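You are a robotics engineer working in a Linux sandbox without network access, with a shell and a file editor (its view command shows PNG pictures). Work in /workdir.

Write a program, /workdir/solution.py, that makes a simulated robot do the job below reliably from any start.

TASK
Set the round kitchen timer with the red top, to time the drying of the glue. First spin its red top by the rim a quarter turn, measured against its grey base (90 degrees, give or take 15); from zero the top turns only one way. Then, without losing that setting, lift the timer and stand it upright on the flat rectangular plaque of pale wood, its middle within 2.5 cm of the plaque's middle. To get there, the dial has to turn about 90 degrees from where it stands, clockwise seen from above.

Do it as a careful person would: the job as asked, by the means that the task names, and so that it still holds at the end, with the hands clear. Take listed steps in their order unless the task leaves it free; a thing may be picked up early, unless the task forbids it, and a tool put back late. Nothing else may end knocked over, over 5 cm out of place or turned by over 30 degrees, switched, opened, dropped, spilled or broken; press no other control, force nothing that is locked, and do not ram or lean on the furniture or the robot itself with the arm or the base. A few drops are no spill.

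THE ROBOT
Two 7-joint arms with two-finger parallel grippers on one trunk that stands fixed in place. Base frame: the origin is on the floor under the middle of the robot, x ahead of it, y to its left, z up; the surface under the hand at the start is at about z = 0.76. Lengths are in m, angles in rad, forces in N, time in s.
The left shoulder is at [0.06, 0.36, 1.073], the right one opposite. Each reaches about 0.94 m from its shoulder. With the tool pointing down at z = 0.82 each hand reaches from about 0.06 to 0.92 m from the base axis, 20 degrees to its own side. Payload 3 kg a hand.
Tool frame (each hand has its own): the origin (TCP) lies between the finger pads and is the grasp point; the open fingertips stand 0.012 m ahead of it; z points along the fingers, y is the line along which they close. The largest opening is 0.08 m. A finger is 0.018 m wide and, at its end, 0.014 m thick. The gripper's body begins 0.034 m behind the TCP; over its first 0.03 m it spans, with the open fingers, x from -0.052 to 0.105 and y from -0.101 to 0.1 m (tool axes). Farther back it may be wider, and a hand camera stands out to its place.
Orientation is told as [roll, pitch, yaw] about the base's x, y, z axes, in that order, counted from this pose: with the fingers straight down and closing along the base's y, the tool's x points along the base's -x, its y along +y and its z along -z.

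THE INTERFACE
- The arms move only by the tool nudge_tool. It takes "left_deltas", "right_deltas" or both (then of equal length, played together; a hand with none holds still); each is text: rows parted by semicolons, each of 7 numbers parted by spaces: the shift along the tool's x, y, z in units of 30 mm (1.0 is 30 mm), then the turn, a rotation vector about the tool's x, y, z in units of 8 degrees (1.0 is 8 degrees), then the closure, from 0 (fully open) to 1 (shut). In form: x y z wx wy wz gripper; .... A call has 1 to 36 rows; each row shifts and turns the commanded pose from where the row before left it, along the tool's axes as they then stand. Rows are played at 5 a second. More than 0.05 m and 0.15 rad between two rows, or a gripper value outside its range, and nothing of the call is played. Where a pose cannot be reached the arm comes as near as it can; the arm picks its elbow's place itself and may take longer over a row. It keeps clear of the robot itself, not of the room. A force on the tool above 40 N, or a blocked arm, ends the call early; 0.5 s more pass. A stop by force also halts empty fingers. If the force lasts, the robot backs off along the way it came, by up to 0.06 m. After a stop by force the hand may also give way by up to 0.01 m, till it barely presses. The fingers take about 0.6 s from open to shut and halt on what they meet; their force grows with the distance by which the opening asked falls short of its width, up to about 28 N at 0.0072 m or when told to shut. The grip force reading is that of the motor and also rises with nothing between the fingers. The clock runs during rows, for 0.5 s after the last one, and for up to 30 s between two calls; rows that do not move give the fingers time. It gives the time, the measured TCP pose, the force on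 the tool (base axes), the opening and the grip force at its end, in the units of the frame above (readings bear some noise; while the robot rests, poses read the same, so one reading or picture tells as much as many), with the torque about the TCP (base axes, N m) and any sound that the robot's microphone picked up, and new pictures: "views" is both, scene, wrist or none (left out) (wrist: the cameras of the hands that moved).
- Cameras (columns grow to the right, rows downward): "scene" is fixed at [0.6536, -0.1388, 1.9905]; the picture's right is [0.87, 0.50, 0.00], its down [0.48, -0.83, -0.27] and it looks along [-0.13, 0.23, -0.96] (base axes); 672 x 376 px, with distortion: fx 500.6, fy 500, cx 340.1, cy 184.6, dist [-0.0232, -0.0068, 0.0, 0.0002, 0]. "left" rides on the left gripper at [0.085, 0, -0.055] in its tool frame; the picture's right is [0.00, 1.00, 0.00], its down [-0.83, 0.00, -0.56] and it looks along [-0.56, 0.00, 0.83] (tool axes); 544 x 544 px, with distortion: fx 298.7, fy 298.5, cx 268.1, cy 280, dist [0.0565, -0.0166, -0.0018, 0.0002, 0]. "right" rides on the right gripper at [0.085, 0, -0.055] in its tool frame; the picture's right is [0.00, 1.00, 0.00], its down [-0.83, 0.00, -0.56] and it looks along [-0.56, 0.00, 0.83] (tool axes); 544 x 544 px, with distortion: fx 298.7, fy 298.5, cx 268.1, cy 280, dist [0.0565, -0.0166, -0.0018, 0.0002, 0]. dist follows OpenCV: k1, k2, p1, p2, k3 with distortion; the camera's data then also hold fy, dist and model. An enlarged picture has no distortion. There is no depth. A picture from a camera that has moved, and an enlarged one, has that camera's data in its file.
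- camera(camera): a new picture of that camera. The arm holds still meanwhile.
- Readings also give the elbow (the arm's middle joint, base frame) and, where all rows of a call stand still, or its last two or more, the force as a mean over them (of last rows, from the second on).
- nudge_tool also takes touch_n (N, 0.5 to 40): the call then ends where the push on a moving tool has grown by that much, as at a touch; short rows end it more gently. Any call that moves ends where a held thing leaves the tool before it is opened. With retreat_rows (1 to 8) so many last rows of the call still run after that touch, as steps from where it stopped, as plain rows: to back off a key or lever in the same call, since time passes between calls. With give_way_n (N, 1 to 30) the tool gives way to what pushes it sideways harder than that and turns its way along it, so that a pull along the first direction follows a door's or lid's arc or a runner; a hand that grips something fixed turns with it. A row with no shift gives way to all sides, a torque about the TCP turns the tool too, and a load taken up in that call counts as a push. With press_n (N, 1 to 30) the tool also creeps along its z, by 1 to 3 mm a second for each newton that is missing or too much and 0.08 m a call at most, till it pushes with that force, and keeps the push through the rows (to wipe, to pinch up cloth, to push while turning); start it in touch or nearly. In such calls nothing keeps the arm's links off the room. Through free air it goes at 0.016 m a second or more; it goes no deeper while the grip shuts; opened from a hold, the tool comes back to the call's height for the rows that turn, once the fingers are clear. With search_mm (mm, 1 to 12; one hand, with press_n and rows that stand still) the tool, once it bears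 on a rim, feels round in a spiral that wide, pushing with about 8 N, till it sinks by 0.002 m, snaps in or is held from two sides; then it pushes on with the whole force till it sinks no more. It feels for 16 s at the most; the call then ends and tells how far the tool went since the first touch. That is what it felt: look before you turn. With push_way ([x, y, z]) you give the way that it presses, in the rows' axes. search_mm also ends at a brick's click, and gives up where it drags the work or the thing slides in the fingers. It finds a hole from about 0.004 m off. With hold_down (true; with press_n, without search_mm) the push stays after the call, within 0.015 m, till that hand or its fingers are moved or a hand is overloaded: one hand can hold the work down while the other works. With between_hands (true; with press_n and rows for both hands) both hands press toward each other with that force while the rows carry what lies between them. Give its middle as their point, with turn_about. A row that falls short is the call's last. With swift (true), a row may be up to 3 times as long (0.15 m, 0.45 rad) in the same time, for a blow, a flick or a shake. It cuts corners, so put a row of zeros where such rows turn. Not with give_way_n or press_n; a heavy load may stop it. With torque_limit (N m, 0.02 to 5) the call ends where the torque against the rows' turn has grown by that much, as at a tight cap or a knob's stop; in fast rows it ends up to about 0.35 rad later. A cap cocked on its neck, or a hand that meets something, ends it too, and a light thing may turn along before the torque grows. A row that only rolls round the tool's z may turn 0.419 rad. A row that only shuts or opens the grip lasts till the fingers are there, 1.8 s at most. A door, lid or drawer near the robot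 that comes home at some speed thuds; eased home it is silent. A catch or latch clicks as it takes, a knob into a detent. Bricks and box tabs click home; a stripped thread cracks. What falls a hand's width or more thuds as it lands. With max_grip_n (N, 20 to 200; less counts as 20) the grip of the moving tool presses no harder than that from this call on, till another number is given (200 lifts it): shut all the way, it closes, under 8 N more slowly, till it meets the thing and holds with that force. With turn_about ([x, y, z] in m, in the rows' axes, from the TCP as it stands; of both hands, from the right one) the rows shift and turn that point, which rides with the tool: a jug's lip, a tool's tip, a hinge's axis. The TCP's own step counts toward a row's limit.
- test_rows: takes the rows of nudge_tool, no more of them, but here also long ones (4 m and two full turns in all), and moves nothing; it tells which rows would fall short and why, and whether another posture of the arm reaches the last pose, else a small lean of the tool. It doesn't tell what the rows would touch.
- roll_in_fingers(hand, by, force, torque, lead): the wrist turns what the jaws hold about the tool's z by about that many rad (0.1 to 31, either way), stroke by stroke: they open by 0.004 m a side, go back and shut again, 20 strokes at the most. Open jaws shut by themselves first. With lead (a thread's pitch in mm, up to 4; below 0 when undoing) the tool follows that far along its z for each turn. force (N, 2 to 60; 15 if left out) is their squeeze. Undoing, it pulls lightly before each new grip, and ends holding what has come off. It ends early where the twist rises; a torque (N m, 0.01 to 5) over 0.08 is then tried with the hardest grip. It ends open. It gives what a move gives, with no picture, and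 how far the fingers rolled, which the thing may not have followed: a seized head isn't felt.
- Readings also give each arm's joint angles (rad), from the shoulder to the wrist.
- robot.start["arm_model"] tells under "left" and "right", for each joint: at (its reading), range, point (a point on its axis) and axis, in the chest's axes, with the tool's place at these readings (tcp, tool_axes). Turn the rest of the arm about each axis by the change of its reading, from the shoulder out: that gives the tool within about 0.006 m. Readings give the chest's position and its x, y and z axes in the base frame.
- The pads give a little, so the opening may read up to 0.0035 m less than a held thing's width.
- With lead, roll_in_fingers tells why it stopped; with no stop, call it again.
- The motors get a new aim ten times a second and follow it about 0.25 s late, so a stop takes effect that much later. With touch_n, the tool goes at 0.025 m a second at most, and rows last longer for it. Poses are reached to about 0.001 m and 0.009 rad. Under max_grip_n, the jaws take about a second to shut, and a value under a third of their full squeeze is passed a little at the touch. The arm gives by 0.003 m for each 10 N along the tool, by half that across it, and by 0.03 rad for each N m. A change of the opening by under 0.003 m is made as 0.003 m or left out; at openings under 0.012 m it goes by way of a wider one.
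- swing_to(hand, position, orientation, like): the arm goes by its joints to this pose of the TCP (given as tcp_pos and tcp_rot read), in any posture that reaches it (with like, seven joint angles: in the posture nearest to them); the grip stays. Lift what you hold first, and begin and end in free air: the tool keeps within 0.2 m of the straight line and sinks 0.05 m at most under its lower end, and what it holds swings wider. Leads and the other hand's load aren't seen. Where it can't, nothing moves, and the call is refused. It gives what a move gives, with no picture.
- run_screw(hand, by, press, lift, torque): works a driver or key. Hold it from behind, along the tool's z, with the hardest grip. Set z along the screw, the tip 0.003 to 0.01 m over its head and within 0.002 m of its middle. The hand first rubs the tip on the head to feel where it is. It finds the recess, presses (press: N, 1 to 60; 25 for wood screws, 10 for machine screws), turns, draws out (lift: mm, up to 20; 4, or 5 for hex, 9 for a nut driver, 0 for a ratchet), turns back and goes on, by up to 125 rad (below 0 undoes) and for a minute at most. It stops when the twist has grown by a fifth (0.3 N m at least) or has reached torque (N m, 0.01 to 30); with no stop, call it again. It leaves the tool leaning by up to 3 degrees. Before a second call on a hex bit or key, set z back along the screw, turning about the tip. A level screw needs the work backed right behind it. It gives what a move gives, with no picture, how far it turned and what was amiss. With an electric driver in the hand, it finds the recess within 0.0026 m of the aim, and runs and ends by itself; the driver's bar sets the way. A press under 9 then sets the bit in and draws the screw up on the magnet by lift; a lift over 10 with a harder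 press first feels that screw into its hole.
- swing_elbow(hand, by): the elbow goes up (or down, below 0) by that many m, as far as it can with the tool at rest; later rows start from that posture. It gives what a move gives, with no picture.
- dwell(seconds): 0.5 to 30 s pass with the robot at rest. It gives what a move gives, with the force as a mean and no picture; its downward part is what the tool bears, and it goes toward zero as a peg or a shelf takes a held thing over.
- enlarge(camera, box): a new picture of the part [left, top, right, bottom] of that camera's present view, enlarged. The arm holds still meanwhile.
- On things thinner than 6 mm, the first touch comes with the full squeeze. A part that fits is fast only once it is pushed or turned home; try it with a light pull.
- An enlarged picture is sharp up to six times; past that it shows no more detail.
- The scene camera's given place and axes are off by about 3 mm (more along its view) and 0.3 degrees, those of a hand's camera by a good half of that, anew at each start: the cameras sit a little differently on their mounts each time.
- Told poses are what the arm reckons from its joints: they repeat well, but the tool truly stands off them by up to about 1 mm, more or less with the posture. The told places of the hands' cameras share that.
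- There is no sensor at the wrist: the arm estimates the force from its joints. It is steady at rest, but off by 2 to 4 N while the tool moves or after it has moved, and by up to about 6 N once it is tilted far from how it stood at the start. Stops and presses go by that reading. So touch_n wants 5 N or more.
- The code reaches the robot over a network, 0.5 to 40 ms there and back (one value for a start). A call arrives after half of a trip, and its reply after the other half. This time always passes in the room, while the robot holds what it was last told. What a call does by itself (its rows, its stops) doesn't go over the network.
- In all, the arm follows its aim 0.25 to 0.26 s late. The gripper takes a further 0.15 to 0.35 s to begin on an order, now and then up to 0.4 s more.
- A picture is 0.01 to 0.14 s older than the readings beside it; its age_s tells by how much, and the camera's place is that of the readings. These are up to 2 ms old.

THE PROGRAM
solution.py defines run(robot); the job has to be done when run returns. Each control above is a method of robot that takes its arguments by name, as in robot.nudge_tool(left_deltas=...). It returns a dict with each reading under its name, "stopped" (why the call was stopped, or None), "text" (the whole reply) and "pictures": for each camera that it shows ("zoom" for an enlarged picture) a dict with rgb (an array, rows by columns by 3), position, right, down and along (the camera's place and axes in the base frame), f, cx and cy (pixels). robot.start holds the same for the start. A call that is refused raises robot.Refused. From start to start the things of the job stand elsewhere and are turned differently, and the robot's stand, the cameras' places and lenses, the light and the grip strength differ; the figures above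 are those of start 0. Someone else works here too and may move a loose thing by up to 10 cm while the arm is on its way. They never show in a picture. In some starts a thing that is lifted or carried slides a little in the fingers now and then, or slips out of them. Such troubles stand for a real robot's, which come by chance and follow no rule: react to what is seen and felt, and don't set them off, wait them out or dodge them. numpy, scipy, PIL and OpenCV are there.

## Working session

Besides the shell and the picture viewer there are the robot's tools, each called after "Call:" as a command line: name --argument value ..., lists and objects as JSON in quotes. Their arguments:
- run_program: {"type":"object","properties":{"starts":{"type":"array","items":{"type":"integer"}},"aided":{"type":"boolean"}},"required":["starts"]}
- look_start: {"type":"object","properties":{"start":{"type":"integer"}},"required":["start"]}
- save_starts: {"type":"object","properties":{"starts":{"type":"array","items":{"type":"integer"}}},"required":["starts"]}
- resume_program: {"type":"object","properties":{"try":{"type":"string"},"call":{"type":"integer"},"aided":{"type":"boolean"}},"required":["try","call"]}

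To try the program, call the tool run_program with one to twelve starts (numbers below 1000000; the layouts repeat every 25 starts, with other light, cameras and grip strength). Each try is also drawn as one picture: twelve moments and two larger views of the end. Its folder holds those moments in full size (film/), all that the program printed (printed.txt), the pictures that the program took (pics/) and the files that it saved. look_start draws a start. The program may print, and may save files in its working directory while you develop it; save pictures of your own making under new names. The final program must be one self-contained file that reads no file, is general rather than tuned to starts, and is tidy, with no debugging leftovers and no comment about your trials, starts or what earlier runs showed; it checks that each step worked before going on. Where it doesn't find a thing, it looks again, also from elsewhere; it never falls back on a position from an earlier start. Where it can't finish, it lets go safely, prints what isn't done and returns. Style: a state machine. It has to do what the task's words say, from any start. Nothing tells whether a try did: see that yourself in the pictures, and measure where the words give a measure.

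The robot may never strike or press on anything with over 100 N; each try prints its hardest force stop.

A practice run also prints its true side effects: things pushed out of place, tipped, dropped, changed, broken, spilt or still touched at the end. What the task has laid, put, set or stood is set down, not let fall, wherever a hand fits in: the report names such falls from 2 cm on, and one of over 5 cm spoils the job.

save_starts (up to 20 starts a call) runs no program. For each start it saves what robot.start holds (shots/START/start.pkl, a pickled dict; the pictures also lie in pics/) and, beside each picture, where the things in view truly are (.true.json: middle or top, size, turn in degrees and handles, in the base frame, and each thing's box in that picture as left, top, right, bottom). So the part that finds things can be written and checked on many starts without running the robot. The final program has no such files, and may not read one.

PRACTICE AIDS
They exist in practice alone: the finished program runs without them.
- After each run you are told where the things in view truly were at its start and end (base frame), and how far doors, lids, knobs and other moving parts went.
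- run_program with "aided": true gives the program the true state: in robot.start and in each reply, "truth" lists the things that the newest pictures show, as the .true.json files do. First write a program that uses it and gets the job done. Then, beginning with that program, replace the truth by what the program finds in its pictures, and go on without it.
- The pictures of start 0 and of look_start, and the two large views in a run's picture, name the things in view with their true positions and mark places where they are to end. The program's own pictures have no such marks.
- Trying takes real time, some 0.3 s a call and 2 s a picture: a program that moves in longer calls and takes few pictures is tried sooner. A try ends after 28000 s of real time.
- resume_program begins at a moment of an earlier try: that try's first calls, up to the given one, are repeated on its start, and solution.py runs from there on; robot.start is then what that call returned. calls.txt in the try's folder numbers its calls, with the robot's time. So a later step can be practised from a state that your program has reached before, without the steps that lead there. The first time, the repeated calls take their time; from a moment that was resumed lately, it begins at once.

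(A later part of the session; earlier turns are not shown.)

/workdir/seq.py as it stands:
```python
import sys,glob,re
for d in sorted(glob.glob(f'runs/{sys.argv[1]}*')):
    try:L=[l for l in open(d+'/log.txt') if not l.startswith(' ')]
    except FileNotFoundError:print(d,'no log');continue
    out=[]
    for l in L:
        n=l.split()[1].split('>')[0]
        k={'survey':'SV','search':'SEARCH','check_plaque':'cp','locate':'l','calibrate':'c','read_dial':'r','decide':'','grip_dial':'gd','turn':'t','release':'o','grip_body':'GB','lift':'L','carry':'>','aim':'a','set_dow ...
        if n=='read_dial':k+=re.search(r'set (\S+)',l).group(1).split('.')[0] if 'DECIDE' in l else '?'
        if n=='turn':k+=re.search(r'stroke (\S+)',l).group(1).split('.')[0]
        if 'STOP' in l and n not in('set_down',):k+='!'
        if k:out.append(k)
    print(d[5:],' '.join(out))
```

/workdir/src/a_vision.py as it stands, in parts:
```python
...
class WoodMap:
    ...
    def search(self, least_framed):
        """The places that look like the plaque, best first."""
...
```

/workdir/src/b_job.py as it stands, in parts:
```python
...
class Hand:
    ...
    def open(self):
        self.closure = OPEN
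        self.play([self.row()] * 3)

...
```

```bash
cd /workdir && cat src/b_job.py
```

```text
# ---------------------------------------------------------------------------- moving a hand

POINTING_DOWN = np.diag([-1.0, 1.0, -1.0])  # the tool's axes at zero roll, pitch and yaw
UPRIGHT = np.zeros(2)
OPEN, SHUT = 0.0, 1.0


def tool_axes(yaw, lean):
    return leaning(lean) @ Rotation.from_rotvec(UP * yaw).as_matrix() @ POINTING_DOWN


class Hand:
    """One arm with its gripper and camera. Its fingers point down, or lean a little."""
    REACH = 0.80  # level, from the shoulder
    YAW_RANGE = 2.55  # either way from the middle of the wrist's range

    def __init__(self, robot, side):
        self.robot = robot
        self.side = side
        self.sign = 1 if side == "left" else -1
        self.shoulder = np.array([0.06, 0.36 * self.sign, 1.073])
        self.reading = robot.start
        self.closure = OPEN
        self.knocks = 0  # moves that were stopped by something unforeseen
        self.camera_shift = None  # true less told place of the camera, in the tool's axes

    @property
    def position(self):
        return np.array(self.reading[f"{self.side}_tcp_pos"], float)

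    @property
    def axes(self):
        return Rotation.from_euler("xyz", self.reading[f"{self.side}_tcp_rot"]).as_matrix() @ POINTING_DOWN

    @property
    def lean(self):
        tilt = np.cross(UP, -self.axes[:, 2])[:2]
        return tilt / np.sinc(np.arcsin(np.linalg.norm(tilt)) / np.pi)

    @property
    def yaw(self):
        """The azimuth that the camera looks toward, counted without a jump over the wrist's range."""
        middle = self.middle_yaw(self.position)
        return middle + wrap(azimuth(-leaning(self.lean).T @ self.axes[:, 0]) - middle)

    @property
    def gap(self):
        return self.reading[f"{self.side}_finger_gap"]

    @property
    def holding(self):
        """Whether the fingers are shut on something as wide as the timer."""
        return self.closure == SHUT and abs(self.gap - 2 * RADIUS) < 0.006

    def outward(self, point):
        return azimuth(point - self.shoulder)

    def middle_yaw(self, point):
        return self.outward(point) - 0.8 * self.sign

    def reaches(self, point):
        return apart(point, self.shoulder) < self.REACH

    def row(self, shift=(0, 0, 0), turn=(0, 0, 0)):
        numbers = [*np.divide(shift, 0.03), *np.degrees(turn) / 8, self.closure]
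        return " ".join(f"{number:.5f}" for number in numbers)

    def play(self, rows, **options):
        """Play the rows; tells whether they ran to their end."""
        for first in range(0, len(rows), 36):
            deltas = {f"{self.side}_deltas": ";".join(rows[first:first + 36])}
            self.reading = self.robot.nudge_tool(**deltas, **options)
            if self.reading["stopped"]:
                lost_hold = self.closure == SHUT and not self.holding
                self.knocks += not (lost_hold or "touch_n" in options)
                return False
        return True

    def move(self, position, yaw=None, lean=UPRIGHT, step=0.04, **options):
        """Go straight to a pose, at the nearest yaw that the wrist allows; tells whether it got there."""
        middle = self.middle_yaw(position)
        yaw = middle + np.clip(wrap((self.yaw if yaw is None else yaw) - middle), -self.YAW_RANGE, self.YAW_RANGE)
        start, end = np.r_[self.position, self.yaw, self.lean], np.r_[position, yaw, lean]
        way = end - start
        count = int(max(np.linalg.norm(way[:3]) / step, np.linalg.norm(way[3:]) / 0.135)) + 1
        axes = [tool_axes(pose[3], pose[4:]) for pose in np.linspace(start, end, count + 1)]
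        rows = [self.row(before.T @ way[:3] / count, Rotation.from_matrix(before.T @ after).as_rotvec())
                for before, after in zip(axes, axes[1:])]
        return self.play(rows + [self.row()], **options) and np.linalg.norm(self.position - position) < 0.008

    def rise_to(self, z):
        """Draw the hand back along its fingers, if it is lower than this."""
        if self.position[2] < z - 0.003:
            back = self.axes[:, 2] / self.axes[2, 2]
            self.move(self.position + back * (z - self.position[2]), lean=self.lean, step=0.02)

    def park(self):
        """Go up and aside, out of the scene camera's view and the other hand's way."""
        self.rise_to(TABLE_Z + 0.2)
        self.move(np.array([0.33, 0.5 * self.sign, 1.1]), yaw=-0.8 * self.sign)

    def open(self):
        self.closure = OPEN
        self.play([self.row()] * 3)

    def shut(self, squeeze):
        """Shut the fingers with this force at most; tells whether they hold the timer."""
        self.closure = SHUT
        self.play([self.row()] * 3, max_grip_n=squeeze)
        return self.holding

    def roll(self, angle, press):
        """Press down with this force, then roll briskly about the fingers, clockwise seen from above."""
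        count = int(abs(angle) / 0.35) + 1
        return self.play([self.row()] * 5 + [self.row(turn=(0, 0, angle / count))] * count, press_n=press)

    def view_of(self, picture):
        return View(picture, 0.0 if self.camera_shift is None else self.axes @ self.camera_shift)

    def look(self):
        """The hand camera's view, with the fingers marked as being in the way."""
        view = self.view_of(self.robot.camera(camera=self.side)["pictures"][self.side])
        inner = self.gap / 2
        finger = np.array([(x, y, z) for x in (-0.011, 0.011)
                           for y, z in ((inner, 0.012), (inner + 0.016, 0.012), (inner, -0.04), (0.1, -0.04))])
        for mirror in ((1, 1, 1), (1, -1, 1)):
            view.hide(self.position + finger * mirror @ self.axes.T)
        return view

    def zoom(self, view, point, radius):
        """An enlarged view of what lies round a point of the present view, or None if that is outside."""
        middle, half = view.project(point), radius * view.pixels_per_metre(point)
        if np.any(middle < 0) or np.any(middle > view.size):
            return None
        box = np.r_[np.maximum(middle - half, 0), np.minimum(middle + half, view.size)]
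        reply = self.robot.enlarge(camera=self.side, box=[int(edge) for edge in box])
        return self.view_of(reply["pictures"]["zoom"])


# ---------------------------------------------------------------------------- the job

# Heights of the TCP over the timer's foot.
BODY_GRIP = 0.035
DIAL_GRIP = 0.053
HOVER = 0.095
OVERVIEW = 0.20

PLAQUE_Z = TABLE_Z + PLAQUE_THICKNESS
CARRY_Z = TABLE_Z + 0.043  # of the foot: low, yet the fingertips clear a timer that slips out
PLACED_WITHIN = 0.015

# Settings of the dial. They lie a little over the quarter turn, as the timer runs down.
TARGET = np.radians(95)
GOOD_ON_TABLE = np.radians([86, 101])
GOOD_ON_PLAQUE = np.radians([79, 102])
STROKE_SLACK = np.radians(8)  # what a winding stroke loses as the pads and the base give way

# Forces.
PRESS = 20.0
DIAL_SQUEEZE = 26.0  # light enough for the base to settle flat on the table
FULL_SQUEEZE = 200.0

MOST_VISITS = 50
MOST_SEARCHES = 3
MOST_KNOCKS = 4


class State(Enum):
    SURVEY = auto()
    SEARCH = auto()
    CHECK_PLAQUE = auto()
    LOCATE = auto()
    CALIBRATE = auto()
    READ_DIAL = auto()
    DECIDE = auto()
    GRIP_DIAL = auto()
    TURN = auto()
    GRIP_BODY = auto()
    LIFT = auto()
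    CARRY = auto()
    AIM = auto()
    SET_DOWN = auto()
    RELEASE = auto()
    VERIFY = auto()
    GIVE_UP = auto()
    DONE = auto()


class Job:
    """The state machine: each state is the method of its name, and returns the next state.

    Whenever the hand lets go, the timer is located and read anew, and DECIDE goes on from
    what is seen. So a short turn, a slip or a thing that was moved is made good on the next round.
    """

    def __init__(self, robot):
        self.robot = robot
        self.hands = [Hand(robot, "left"), Hand(robot, "right")]
        self.hand = self.hands[0]
        self.visits = Counter()
        self.timer = None
        self.plaque = None
        self.candidates = []  # what looked like the plaque from afar
        self.rejected = []  # places where a close look showed none
        self.setting = 0.0  # the dial's turn against the base: as read, or as expected after a stroke
        self.is_set = False
        self.stroke = 0.0
        self.table_spot = None  # where the timer last stood on the bare table
        self.goal = None  # where its foot is being carried
        self.in_hand = None  # its foot in the tool's frame while it is carried

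    def run(self):
        state = State.SURVEY
        while state is not State.DONE:
            self.visits[state] += 1
            if self.visits[state] > MOST_VISITS or self.hand.knocks > MOST_KNOCKS:
                state = State.GIVE_UP
            try:
                state = getattr(self, state.name.lower())()
            except self.robot.Refused as refusal:
                print(f"The robot refused a call in {state.name}: {refusal}")
                state = State.DONE if state is State.GIVE_UP else State.GIVE_UP

    # ------------------------------------------------------------------------ finding the things

    def survey(self):
        """With both hands out of the way, find the timer and the plaque from afar."""
        for hand in self.hands:
            hand.park()
        self.timer, self.candidates = None, []
        found = self.note(View(self.robot.camera(camera="scene")["pictures"]["scene"]))
        return State.CHECK_PLAQUE if found else State.SEARCH

    def search(self):
        """Look over the table with the hand cameras, for what the scene camera didn't show."""
        for hand in self.hands:
            for x, y in ((0.42, 0.25), (0.42, 0.0), (0.58, 0.0), (0.58, 0.25)):
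                hand.move(np.array([x, y * hand.sign, 1.08]), yaw=0.0)
                if self.note(hand.look()):
                    hand.park()
                    return State.CHECK_PLAQUE
            hand.park()
        self.rejected.clear()
        return State.SURVEY if self.visits[State.SEARCH] < MOST_SEARCHES else State.GIVE_UP

    def note(self, view):
        """Take in what a wide view shows; tells whether timer and plaque have both been spotted."""
        likeness, timer = spot_timer(view, TABLE_Z)
        if likeness > 0.65 and self.in_reach(timer.foot):
            self.timer = timer
            view.hide(timer.place(BODY_POINTS), margin=2)
        self.candidates += [plaque for plaque in spot_plaques(view, TABLE_Z) if self.in_reach(plaque.middle)
                            and all(apart(plaque.middle, place) > 0.04 for place in self.rejected)]
        return bool(self.timer and self.candidates)

    def in_reach(self, point):
        return any(hand.reaches(point) for hand in self.hands)

    def check_plaque(self):
        """Choose the hand, and have it take a close look at the likeliest plaque."""
        candidate, foot = self.candidates[0], self.timer.foot
        self.hand = min(self.hands, key=lambda hand: (
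            not hand.reaches(foot), max(apart(hand.shoulder, foot), apart(hand.shoulder, candidate.middle))))
        self.overlook(candidate.middle, self.hand.outward(candidate.middle))
        view = self.hand.look()
        likeness, timer = spot_timer(view, TABLE_Z)
        if likeness > 0.5:
            view.hide(timer.place(BODY_POINTS))
        self.plaque = find_plaque_near(view, candidate, least_framed=0.7)
        if self.plaque is None:
            self.rejected.append(candidate.middle)
            return State.SURVEY
        return State.LOCATE

    def locate(self):
        """Bring the open hand over the timer, and measure where the timer stands."""
        hand, foot = self.hand, self.timer.foot
        if not hand.reaches(foot):
            return State.SURVEY
        hand.rise_to(foot[2] + HOVER)
        hand.move(foot + UP * HOVER)
        if self.inspect_timer() is None:
            hand.rise_to(TABLE_Z + OVERVIEW)
            likeness, timer = spot_timer(hand.look(), TABLE_Z)
            if likeness < 0.5:
                return State.SURVEY
            self.timer = timer
            return State.LOCATE
        if not self.over_timer():
            return State.LOCATE
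        return State.CALIBRATE if hand.camera_shift is None else State.READ_DIAL

    def calibrate(self):
        """Find how the camera sits on its mount, from two sides of the timer on the table."""
        hand, first, axes = self.hand, self.timer.foot, self.hand.axes
        hand.move(hand.position, hand.yaw + np.copysign(2.0, hand.middle_yaw(first) - hand.yaw))
        if self.inspect_timer() is None:
            return State.LOCATE
        second = self.timer.foot
        equations = np.vstack([(axes - hand.axes)[:2], hand.axes[2]])
        shift = np.linalg.lstsq(equations, np.r_[(second - first)[:2], TABLE_Z - second[2]], rcond=None)[0]
        if np.linalg.norm(shift[:2]) < 0.008:  # else the timer was moved between the two looks
            hand.camera_shift = shift
            self.timer.foot = second + hand.axes @ shift
            self.table_spot = self.timer.foot.copy()
        return State.LOCATE

    def overlook(self, point, yaw):
        """Raise the hand to where its camera sees the surroundings of a point."""
        self.hand.rise_to(TABLE_Z + OVERVIEW)
        self.hand.move(at_height(point - 0.02 * heading(yaw), TABLE_Z + OVERVIEW), yaw)

    def inspect_timer(self):
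        """Measure the timer under the hand; gives the enlarged view, or None if it isn't there."""
        view = self.hand.look()
        likeness, guess = spot_timer(view, self.timer.foot[2])
        close = self.hand.zoom(view, guess.on_axis(0.04), 0.05) if likeness > 0.5 else None
        timer = close and measure_timer(close, guess)
        if timer is None:
            return None
        self.timer = timer
        return close

    def over_timer(self):
        return apart(self.hand.position, self.timer.foot) < 0.008

    # ------------------------------------------------------------------------ setting the dial

    def read_dial(self):
        """Turn the camera to the index mark, and read the scale against it."""
        detours = iter(np.radians([0, 70, -70, 140, -140]))  # from where the mark is expected
        for _ in range(8):
            view = self.inspect_timer()
            if view is None or not self.over_timer():
                break
            zero, mark = find_zero(view, self.timer), find_mark(view, self.timer)
            if zero is not None and mark is not None:
                self.setting = TARGET + wrap(mark - zero - TARGET)
                return State.DECIDE
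            yaw = self.hand.yaw + 1.0 if zero is None else zero + self.setting + next(detours, 0) + np.pi
            self.hand.move(self.timer.foot + UP * HOVER, yaw)
        return State.LOCATE

    def decide(self):
        """Choose the next step from how the timer stands and what its dial reads."""
        timer = self.timer
        on_table = timer.foot[2] < TABLE_Z + 0.006 and timer.tilt < np.radians(7)
        least, most = GOOD_ON_TABLE if on_table else GOOD_ON_PLAQUE
        self.is_set = least < self.setting < most
        if on_table:
            self.table_spot = at_height(timer.foot, TABLE_Z)
            return State.GRIP_BODY if self.is_set else State.GRIP_DIAL
        return State.VERIFY if self.is_set and timer.tilt < np.radians(4) else State.GRIP_BODY

    def grip_dial(self):
        """Take the red top by its rim, with the wrist wound up for the stroke."""
        missing = TARGET - self.setting
        self.stroke = missing + STROKE_SLACK if missing > 0 else missing
        yaw = self.hand.outward(self.timer.foot) + self.stroke / 2
        return State.TURN if self.take(DIAL_GRIP, yaw, DIAL_SQUEEZE) else State.RELEASE

    def turn(self):
        """Turn the top while pressing the base onto the table."""
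        self.hand.roll(self.stroke, PRESS)
        self.setting = TARGET
        return State.RELEASE

    def take(self, height, yaw, squeeze):
        """Shut the fingers on the timer at this height; tells whether they hold it."""
        hand, timer = self.hand, self.timer
        if not hand.move(timer.on_axis(HOVER), yaw, timer.lean):
            return False
        if not hand.move(timer.on_axis(height), yaw, timer.lean, step=0.01, touch_n=8):
            return False
        seen = measure_between_fingers(hand.look(), timer)
        if seen is None or apart(seen.foot, timer.foot) > 0.005:
            return False
        return hand.shut(squeeze)

    def release(self):
        """Open the fingers and draw them clear."""
        self.hand.open()
        self.timer.foot[2] = np.clip(self.timer.foot[2], TABLE_Z, PLAQUE_Z)
        self.hand.rise_to(self.timer.foot[2] + HOVER)
        return State.LOCATE

    # ------------------------------------------------------------------------ moving the timer

    def grip_body(self):
        """Take the timer across top and base together, so that neither turns against the other."""
        return State.LIFT if self.take(BODY_GRIP, self.along_plaque(), FULL_SQUEEZE) else State.RELEASE

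    def along_plaque(self):
        """The yaw at which the camera has one end of the plaque before it."""
        middle = self.hand.middle_yaw(self.plaque.middle)
        return middle + wrap(2 * (self.plaque.turn - middle)) / 2

    def lift(self):
        """Lift the timer upright: for the plaque if it is set, else for the table to be set there."""
        if not self.is_set:
            self.goal = self.table_spot
        elif self.hand.reaches(self.plaque.middle):
            self.goal = self.plaque.middle
        else:  # halfway, for the other hand to take over
            self.goal = at_height((self.timer.foot + self.plaque.middle) / 2, TABLE_Z)
        self.in_hand = np.array([0.0, 0.0, BODY_GRIP])
        self.bring_foot_to(at_height(self.timer.foot, CARRY_Z), step=0.015)
        return State.CARRY

    def carry(self):
        """Check the hold, then carry the timer a stretch toward its goal."""
        if self.check_hold() is None:
            return State.RELEASE
        length = apart(self.goal, self.timer.foot)
        if length < 0.004:
            return State.AIM if self.goal[2] > TABLE_Z else State.SET_DOWN
        stretch = (self.goal - self.timer.foot) / np.ceil(length / 0.13)
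        if not self.bring_foot_to(at_height(self.timer.foot + stretch, CARRY_Z), step=0.025):
            self.goal = self.table_spot
        return State.CARRY

    def aim(self):
        """Make sure that the plaque lies under the timer, or follow it to where it is now."""
        view = self.check_hold()
        if view is None:
            return State.RELEASE
        view.hide(self.timer.place(BODY_POINTS))
        plaque = find_plaque_near(view, self.plaque, least_framed=0.35)
        if plaque is None or not self.hand.reaches(plaque.middle):
            self.goal = self.table_spot
            return State.CARRY
        self.plaque, self.goal = plaque, plaque.middle
        return State.SET_DOWN if apart(self.goal, self.timer.foot) < 0.007 else State.CARRY

    def set_down(self):
        """Lower the timer till it is felt to stand, and seen to be as low as it should be."""
        for _ in range(3):
            self.bring_foot_to(at_height(self.timer.foot, TABLE_Z - 0.008), step=0.004, touch_n=6)
            if self.check_hold() is None or self.timer.foot[2] < self.goal[2] + 0.004:
                break
        if self.goal[2] > TABLE_Z:
            return State.RELEASE
        self.hand.open()
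        return State.SURVEY

    def bring_foot_to(self, foot, **options):
        """Move the hand so that the held timer stands upright there; tells whether it got there."""
        hand = self.hand
        arrived = hand.move(foot - tool_axes(hand.yaw, UPRIGHT) @ self.in_hand, **options)
        self.timer = Timer(hand.position + hand.axes @ self.in_hand)
        return arrived

    def check_hold(self):
        """See how the timer sits in the fingers; gives the view, or None if they have lost it."""
        hand = self.hand
        if not hand.holding:
            return None
        view = hand.look()
        seen = measure_between_fingers(view, self.timer)
        if seen is not None:
            self.timer = seen
            self.in_hand = hand.axes.T @ (seen.foot - hand.position)
        return view

    # ------------------------------------------------------------------------ ending

    def verify(self):
        """With the hand clear, see that the timer stands on the middle of the plaque."""
        foot = self.timer.foot
        self.overlook(foot, self.along_plaque())
        view = self.hand.look()
        likeness, timer = spot_timer(view, PLAQUE_Z)
        if likeness < 0.5 or apart(timer.foot, foot) > 0.015:
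            return State.LOCATE
        view.hide(self.timer.place(BODY_POINTS))
        plaque = find_plaque_near(view, self.plaque, least_framed=0.7)
        if plaque is None:
            return State.SURVEY
        self.plaque = plaque
        if apart(foot, plaque.middle) > PLACED_WITHIN:
            return State.GRIP_BODY
        print(f"Done: the dial reads {np.degrees(self.setting):.0f} degrees, and the timer stands "
              f"{1000 * apart(foot, plaque.middle):.0f} mm from the middle of the plaque.")
        return State.DONE

    def give_up(self):
        """Tell what is left to do, set down what is held, and take the hand away."""
        if not self.is_set:
            print("Not done: the dial is not set to a quarter turn.")
        print("Not done: the timer is not seen to stand on the middle of the plaque.")
        hand = self.hand
        if hand.holding:
            hand.move(at_height(hand.position, TABLE_Z + BODY_GRIP - 0.008), step=0.004, touch_n=6)
        hand.open()
        hand.rise_to(TABLE_Z + OVERVIEW)
        return State.DONE


def run(robot):
    Job(robot).run()
```

```bash
cd /workdir && ls runs | tail -20 && python3 seq.py 014 && cat src/y_force.py && cat src/z_dev.py && python3 -m pyflakes --version
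```

```text
012_start51
012_start53
012_start56
012_start57
012_start58
012_start59
012_start60
012_start61
012_start62
013_start44
013_start50
013_start56
013_start61
014_start13
014_start14
014_start15
014_start16
014_start17
014_start18
014_start20
014_start13 SV SEARCH cp SV SEARCH cp l c l r-0 gd t103 o l r94 GB L > > > > a d o l r92 v
014_start14 SV cp l c l r0 gd t102 o l r99 GB L > > > > a o l r98 GB L > > a d o l r97 v
014_start15 SV cp l c l r0 gd t102 o l r93 GB L > > > a o l r86 GB L > > a d o l r85 v
014_start16 SV cp l l c l r0 gd t103 o l r99 GB L > > > a o l r97 GB L > > a > > a d o l r95 v
014_start17 SV cp l l c l r0 gd t103 o l r94 GB L > > > a > > a d o l r92 v
014_start18 SV cp l l c l r0 gd o l l r0 gd t102 o l r93 GB L > >! >! o l l r90 GB L! >! o l r88 GB L > > > a GIVEUP
014_start20 SV cp l c l r0 gd t102 o l r94 GB L > > > d SV cp l c l r91 GB L > > > a d o l r90 v


_SC = {(0.426, -0.028): 'blind', (0.475, -0.176): 0.037, (0.52, -0.083): 0.045, (0.441, -0.248): 0.056,
       (0.566, -0.044): 'moved', (0.568, -0.172): 'relay', (0.604, -0.239): 'giveup'}
_st = {}
_run0, _note0, _aim0, _lift0 = Job.run, Job.note, Job.aim, Job.lift
def _run(self):
    p = spot_plaques(View(self.robot.start['pictures']['scene']), TABLE_Z)[0].middle
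    _st['s'] = _SC[min(_SC, key=lambda k: apart(k, p))]
    print('scenario', _st['s'])
    if _st['s'] == 'relay':
        Hand.REACH = 0.66
    _run0(self)
def _note(self, view):
    if _st['s'] == 'blind' and view.size[0] == 672:
        view.rgb = view.rgb * 0
    return _note0(self, view)
def _aim(self):
    if _st['s'] == 'giveup':
        return State.GIVE_UP
    if isinstance(_st['s'], float) and not _st.get('done'):
        _st['done'] = 1
        side = heading(self.plaque.turn + np.pi / 2); side *= np.sign(side[1])
        self.bring_foot_to(at_height(self.plaque.middle + _st['s'] * side, CARRY_Z))
        return State.RELEASE
    return _aim0(self)
def _lift(self):
    if _st['s'] == 'moved' and not _st.get('done'):
        _st['done'] = 1
        self.plaque = Plaque(self.plaque.middle + [-0.04, -0.07, 0], self.plaque.turn + 0.3, 1)
    return _lift0(self)
Job.run, Job.note, Job.aim, Job.lift = _run, _note, _aim, _lift


def _wrap_state(name):
    inner = getattr(Job, name)
    def outer(self):
        nxt = inner(self)
        h = self.hand; o = h.reading; t = self.timer
        line = f"{o['time']:.1f} {name}>{nxt.name} {h.side[0]} {np.round(h.position*1000).astype(int)} y{h.yaw:.2f} g{h.gap*1000:.1f}"
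        if t is not None: line += f" T{np.round(t.foot*1000,1)} {np.degrees(t.tilt):.0f}"
        if name in ('read_dial',): line += f" set {np.degrees(self.setting):.1f}"
        if name == 'turn': line += f" stroke {np.degrees(self.stroke):.1f} F{o[h.side+'_contact_force']}"
        if name == 'calibrate': line += f" shift {None if h.camera_shift is None else np.round(h.camera_shift*1000,1)}"
        if name in ('carry', 'lift'): line += f" in {np.round(self.in_hand*1000,1)}"
        if name in ('check_plaque', 'aim', 'verify') and self.plaque: line += f" P{np.round(self.plaque.middle[:2]*1000)} q{self.plaque.quality:.2f}"
        if name in ('survey',): line += " C" + str([(np.round(c.middle[:2],2).tolist(), round(c.quality,2)) for c in self.candidates])
        if o['stopped']: line += ' STOP ' + o['stopped'][11:70]
        log(line)
        return nxt
    setattr(Job, name, outer)


for _s in State:
    if _s is not State.DONE:
        _wrap_state(_s.name.lower())


_play = Hand.play
def _logged_play(self, rows, **options):
    r = _play(self, rows, **options)
    if VERBOSE:
        o = self.reading
        log(f"    {o['time']:.1f} n{len(rows)} {options} {np.round(self.position*1000,1)} rot{o[self.side+'_tcp_rot']} F{o[self.side+'_contact_force']} g{self.gap*1000:.1f} {o[self.side+'_gripper_force']}", o['text'].split('\n')[-1][:200] if not o['text'].split('\n')[-1].startswith('chest') else '')
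    return r
Hand.play = _logged_play
VERBOSE = True


def log(*parts):
    with open('log.txt', 'a') as f:
        print(*parts, file=f)


import pickle, copy, itertools
_n = itertools.count()
_fpn = find_plaque_near
def find_plaque_near(view, last, least_framed):
    r = _fpn(view, last, least_framed)
    pickle.dump((dict(view.__dict__), dict(last.__dict__), least_framed, r and dict(r.__dict__)), open(f'fp{next(_n)}.pkl', 'wb'))
    return r
python3.13: No module named pyflakes
```

```bash
cd /workdir && ls runs/014_start13 runs/014_start13/pics && grep -v '^    ' runs/014_start13/log.txt | head -20; cat runs/014_start13/printed.txt; ls shots/13* ; cat shots/13/pics/*scene*.true.json | head -60
```

```text
runs/014_start13:
calls.txt
film
film.png
fp0.pkl
fp1.pkl
fp2.pkl
fp3.pkl
log.txt
pics
printed.txt
solution.py

runs/014_start13/pics:
000_left.json
000_left.png
000_right.json
000_right.png
000_scene.json
000_scene.png
004_scene.json
004_scene.png
006_left.json
006_left.png
010_left.json
010_left.png
013_scene.json
013_scene.png
015_left.json
015_left.png
017_left.json
017_left.png
021_left.json
021_left.png
024_left.json
024_left.png
025_zoom.json
025_zoom.png
027_left.json
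027_left.png
028_zoom.json
028_zoom.png
030_left.json
030_left.png
031_zoom.json
031_zoom.png
032_left.json
032_left.png
033_zoom.json
033_zoom.png
036_left.json
036_left.png
037_zoom.json
037_zoom.png
041_left.json
041_left.png
049_left.json
049_left.png
050_zoom.json
050_zoom.png
051_left.json
051_left.png
052_zoom.json
052_zoom.png
055_left.json
055_left.png
056_zoom.json
056_zoom.png
060_left.json
060_left.png
063_left.json
063_left.png
065_left.json
065_left.png
068_left.json
068_left.png
070_left.json
070_left.png
071_left.json
071_left.png
073_left.json
073_left.png
078_left.json
078_left.png
079_zoom.json
079_zoom.png
080_left.json
080_left.png
081_zoom.json
081_zoom.png
083_left.json
083_left.png
084_zoom.json
084_zoom.png
088_left.json
088_left.png
2.2 survey>SEARCH l [ 330  500 1100] y-0.80 g80.0 C[]
10.6 search>CHECK_PLAQUE l [ 330  500 1099] y-0.80 g80.0 T[484.7 283.4 760. ] 0
14.1 check_plaque>SURVEY l [806 479 961] y0.16 g80.0 T[484.7 283.4 760. ] 0
17.7 survey>SEARCH l [ 331  499 1101] y-0.80 g80.0 C[]
26.9 search>CHECK_PLAQUE l [ 329  501 1098] y-0.80 g80.0 T[485.5 278.4 760. ] 0
30.4 check_plaque>LOCATE l [411 -13 958] y-0.82 g80.0 T[485.5 278.4 760. ] 0 P[428. -28.] q0.83
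32.8 locate>CALIBRATE l [485 279 856] y-0.82 g80.0 T[489.4 281.7 757.7] 0
36.6 calibrate>LOCATE l [485 279 856] y-2.82 g80.0 T[487.5 283.1 760. ] 0 shift [ 2.3 -0.4 -2.2]
37.6 locate>READ_DIAL l [487 283 855] y-2.82 g80.0 T[487.3 283.3 760.2] 0
39.8 read_dial>DECIDE l [488 284 855] y-1.89 g80.0 T[487.4 283.4 760.1] 0 set -0.3
39.8 decide>GRIP_DIAL l [488 284 855] y-1.89 g80.0 T[487.4 283.4 760.1] 0
48.9 grip_dial>TURN l [488 283 813] y0.72 g61.1 T[487.4 283.4 760.1] 0
51.7 turn>RELEASE l [490 283 812] y-1.08 g61.2 T[487.4 283.4 760.1] 0 stroke 103.3 F[-2.3, 1.2, 19.0]
55.0 release>LOCATE l [487 283 847] y-1.08 g80.0 T[487.4 283.4 760.1] 0
56.8 locate>READ_DIAL l [488 283 855] y-1.08 g80.0 T[490.  282.  759.9] 0
59.2 read_dial>DECIDE l [490 283 855] y-2.03 g80.0 T[490.3 282.3 760. ] 0 set 94.0
59.2 decide>GRIP_BODY l [490 283 855] y-2.03 g80.0 T[490.3 282.3 760. ] 0
66.2 grip_body>LIFT l [490 282 795] y-0.96 g61.2 T[490.3 282.3 760. ] 0
67.5 lift>CARRY l [490 281 838] y-0.96 g61.2 T[490.  281.5 802.6] 0 in [ 0.  0. 35.]
69.3 carry>CARRY l [468 179 840] y-0.97 g61.2 T[469.5 177.5 804. ] 0 in [-1.9 -0.1 35.5]
scenario blind
Done: the dial reads 93 degrees, and the timer stands 2 mm from the middle of the plaque.
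pics
start.pkl
{"time_s": 0.0, "things": [{"name": "dial", "centre": [0.487, 0.284, 0.808], "moves": "turns", "axis": [0.0, 0.0, -1.0], "pivot": [0.487, 0.284, 0.799], "now": 0.0, "shut_open": [0.0, 355.0], "box": [196, 226, 231, 261]}, {"name": "kitchen timer", "centre": [0.487, 0.284, 0.777], "size": [0.062, 0.062, 0.034], "yaw": 162.0, "tilt": 0, "foot_top_z": [0.76, 0.794], "box": [204, 240, 234, 266]}, {"name": "wooden plaque", "centre": [0.426, -0.028, 0.764], "size": [0.12, 0.07, 0.009], "yaw": 124.0, "tilt": 0, "foot_top_z": [0.76, 0.769], "box": [347, 185, 407, 250]}, {"name": "wooden craft stick", "centre": [0.71, 0.055, 0.761], "size": [0.114, 0.01, 0.002], "yaw": -4.0, "tilt": 0, "foot_top_z": [0.76, 0.762], "box": [278, 102, 297, 144]}, {"name": "low spacer block", "centre": [0.713, 0.351, 0.768], "size": [0.028, 0.024, 0.016], "yaw": -97.0, "tilt": 0, "foot_top_z": [0.76, 0.776], "box": [146, 160, 163, 176]}, {"name": "large wooden heart", "centre": [0.859, -0.01, 0.761], "size": [0.088, 0.079, 0.003], "yaw": -85.0, "tilt": 0, "foot_top_z": [0.76, 0.763], "box": [269, 55, 303, 77]}, {"name": "sanding block", "centre": [0.78, -0.23, 0.775], "size": [0.11, 0.062, 0.03], "yaw": 0.0, "tilt": 0, "foot_top_z": [0.76, 0.79], "box": [371, 48, 413, 80]}, {"name": "vintage label card", "centre": [0.77, 0.412, 0.76], "size": [0.056, 0.08, 0.0], "yaw": -91.0, "tilt": 0, "foot_top_z": [0.76, 0.76], "box": [111, 140, 138, 176]}, {"name": "glass mixing mat", "centre": [0.713, 0.218, 0.762], "size": [0.21, 0.15, 0.004], "yaw": -90.0, "tilt": 0, "foot_top_z": [0.76, 0.764], "box": [159, 104, 273, 194]}, {"name": "coral ranunculus", "centre": [0.806, 0.455, 0.777], "size": [0.048, 0.048, 0.034], "yaw": -90.0, "tilt": 1, "foot_top_z": [0.759, 0.794]}, {"name": "pen cap", "centre":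 [0.894, 0.11, 0.765], "size": [0.013, 0.011, 0.036], "yaw": -180.0, "tilt": 90, "foot_top_z": [0.757, 0.773], "box": [229, 65, 244, 74]}, {"name": "white daisy", "centre": [0.817, 0.425, 0.769], "size": [0.054, 0.061, 0.019], "yaw": -90.0, "tilt": 2, "foot_top_z": [0.759, 0.78], "box": [101, 131, 122, 148]}, {"name": "art brush", "centre": [0.92, -0.1, 0.765], "size": [0.225, 0.009, 0.01], "yaw": 0.0, "tilt": 0, "foot_top_z": [0.76, 0.77], "box": [298, 2, 334, 68]}, {"name": "art brush", "centre": [0.92, -0.128, 0.765], "size": [0.225, 0.009, 0.01], "yaw": 0.0, "tilt": 0, "foot_top_z": [0.76, 0.77]}, {"name": "art brush", "centre": [0.92, -0.156, 0.765], "size": [0.225, 0.009, 0.01], "yaw": 0.0, "tilt": 0, "foot_top_z": [0.76, 0.77]}, {"name": "black fine-liner pen", "centre": [0.893, 0.165, 0.765], "size": [0.011, 0.011, 0.119], "yaw": -180.0, "tilt": 90, "foot_top_z": [0.758, 0.773], "box": [189, 70, 229, 87]}]}
```

```bash
cd /workdir && python3 -c "
from PIL import Image
ims=[Image.open('runs/014_start13/pics/'+n) for n in ('006_left.png','010_left.png','015_left.png','017_left.png')]
W=Image.new('RGB',(1088,1088))
for i,im in enumerate(ims): W.paste(im,((i%2)*544,(i//2)*544))
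W.save('pics/s13_search.png')"
```

```text
(no output)
```

View /workdir/pics/s13_search.png

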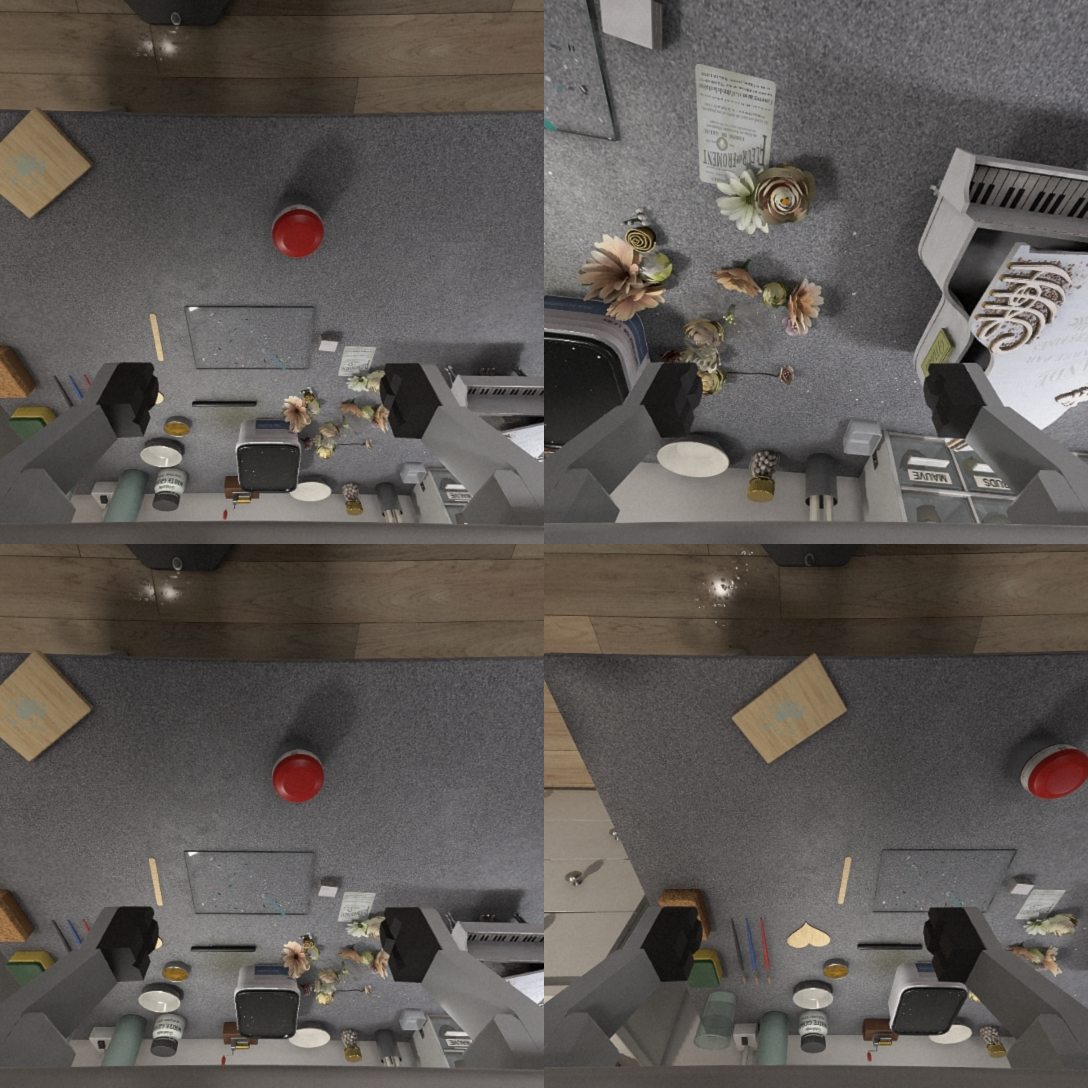

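```bash
cd /workdir && cat src/a_vision.py src/b_job.py > solution.py && python3 - <<'E'
import ast,re,collections
s=open('solution.py').read()
t=ast.parse(s)
names=set()
for n in ast.walk(t):
    if isinstance(n,(ast.FunctionDef,ast.ClassDef)): names.add(n.name)
    elif isinstance(n,ast.Name) and isinstance(n.ctx,ast.Store): names.add(n.id)
    elif isinstance(n,ast.Attribute) and isinstance(n.ctx,ast.Store): names.add(n.attr)
    elif isinstance(n,ast.alias): names.add((n.asname or n.name))
    elif isinstance(n,ast.arg): names.add(n.arg)
for n in sorted(names):
    c=len(re.findall(r'\b'+re.escape(n)+r'\b',s))
    if c<2: print(n,c)
print(max(map(len,s.splitlines())), len(s.splitlines()))
print([l for l in s.splitlines() if re.search(r'open\(|pickle|truth|log\(|import ',l)])
E
md5sum solution.py
```

```text
aim 1
calibrate 1
check_plaque 1
decide 1
give_up 1
grip_body 1
grip_dial 1
lift 1
locate 1
read_dial 1
release 1
set_down 1
survey 1
verify 1
114 933
['from collections import Counter', 'from dataclasses import dataclass, field', 'from enum import Enum, auto', 'import cv2', 'import numpy as np', 'from scipy.optimize import least_squares', 'from scipy.spatial.transform import Rotation', '        return np.log(cv2.GaussianBlur(self.rgb.astype(np.float32), (0, 0), blur) + 6)', '    def open(self):', '        self.hand.open()', '        self.hand.open()', '        hand.open()']
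b14501d20a1dddee5f588efdf72c7d33  solution.py
```

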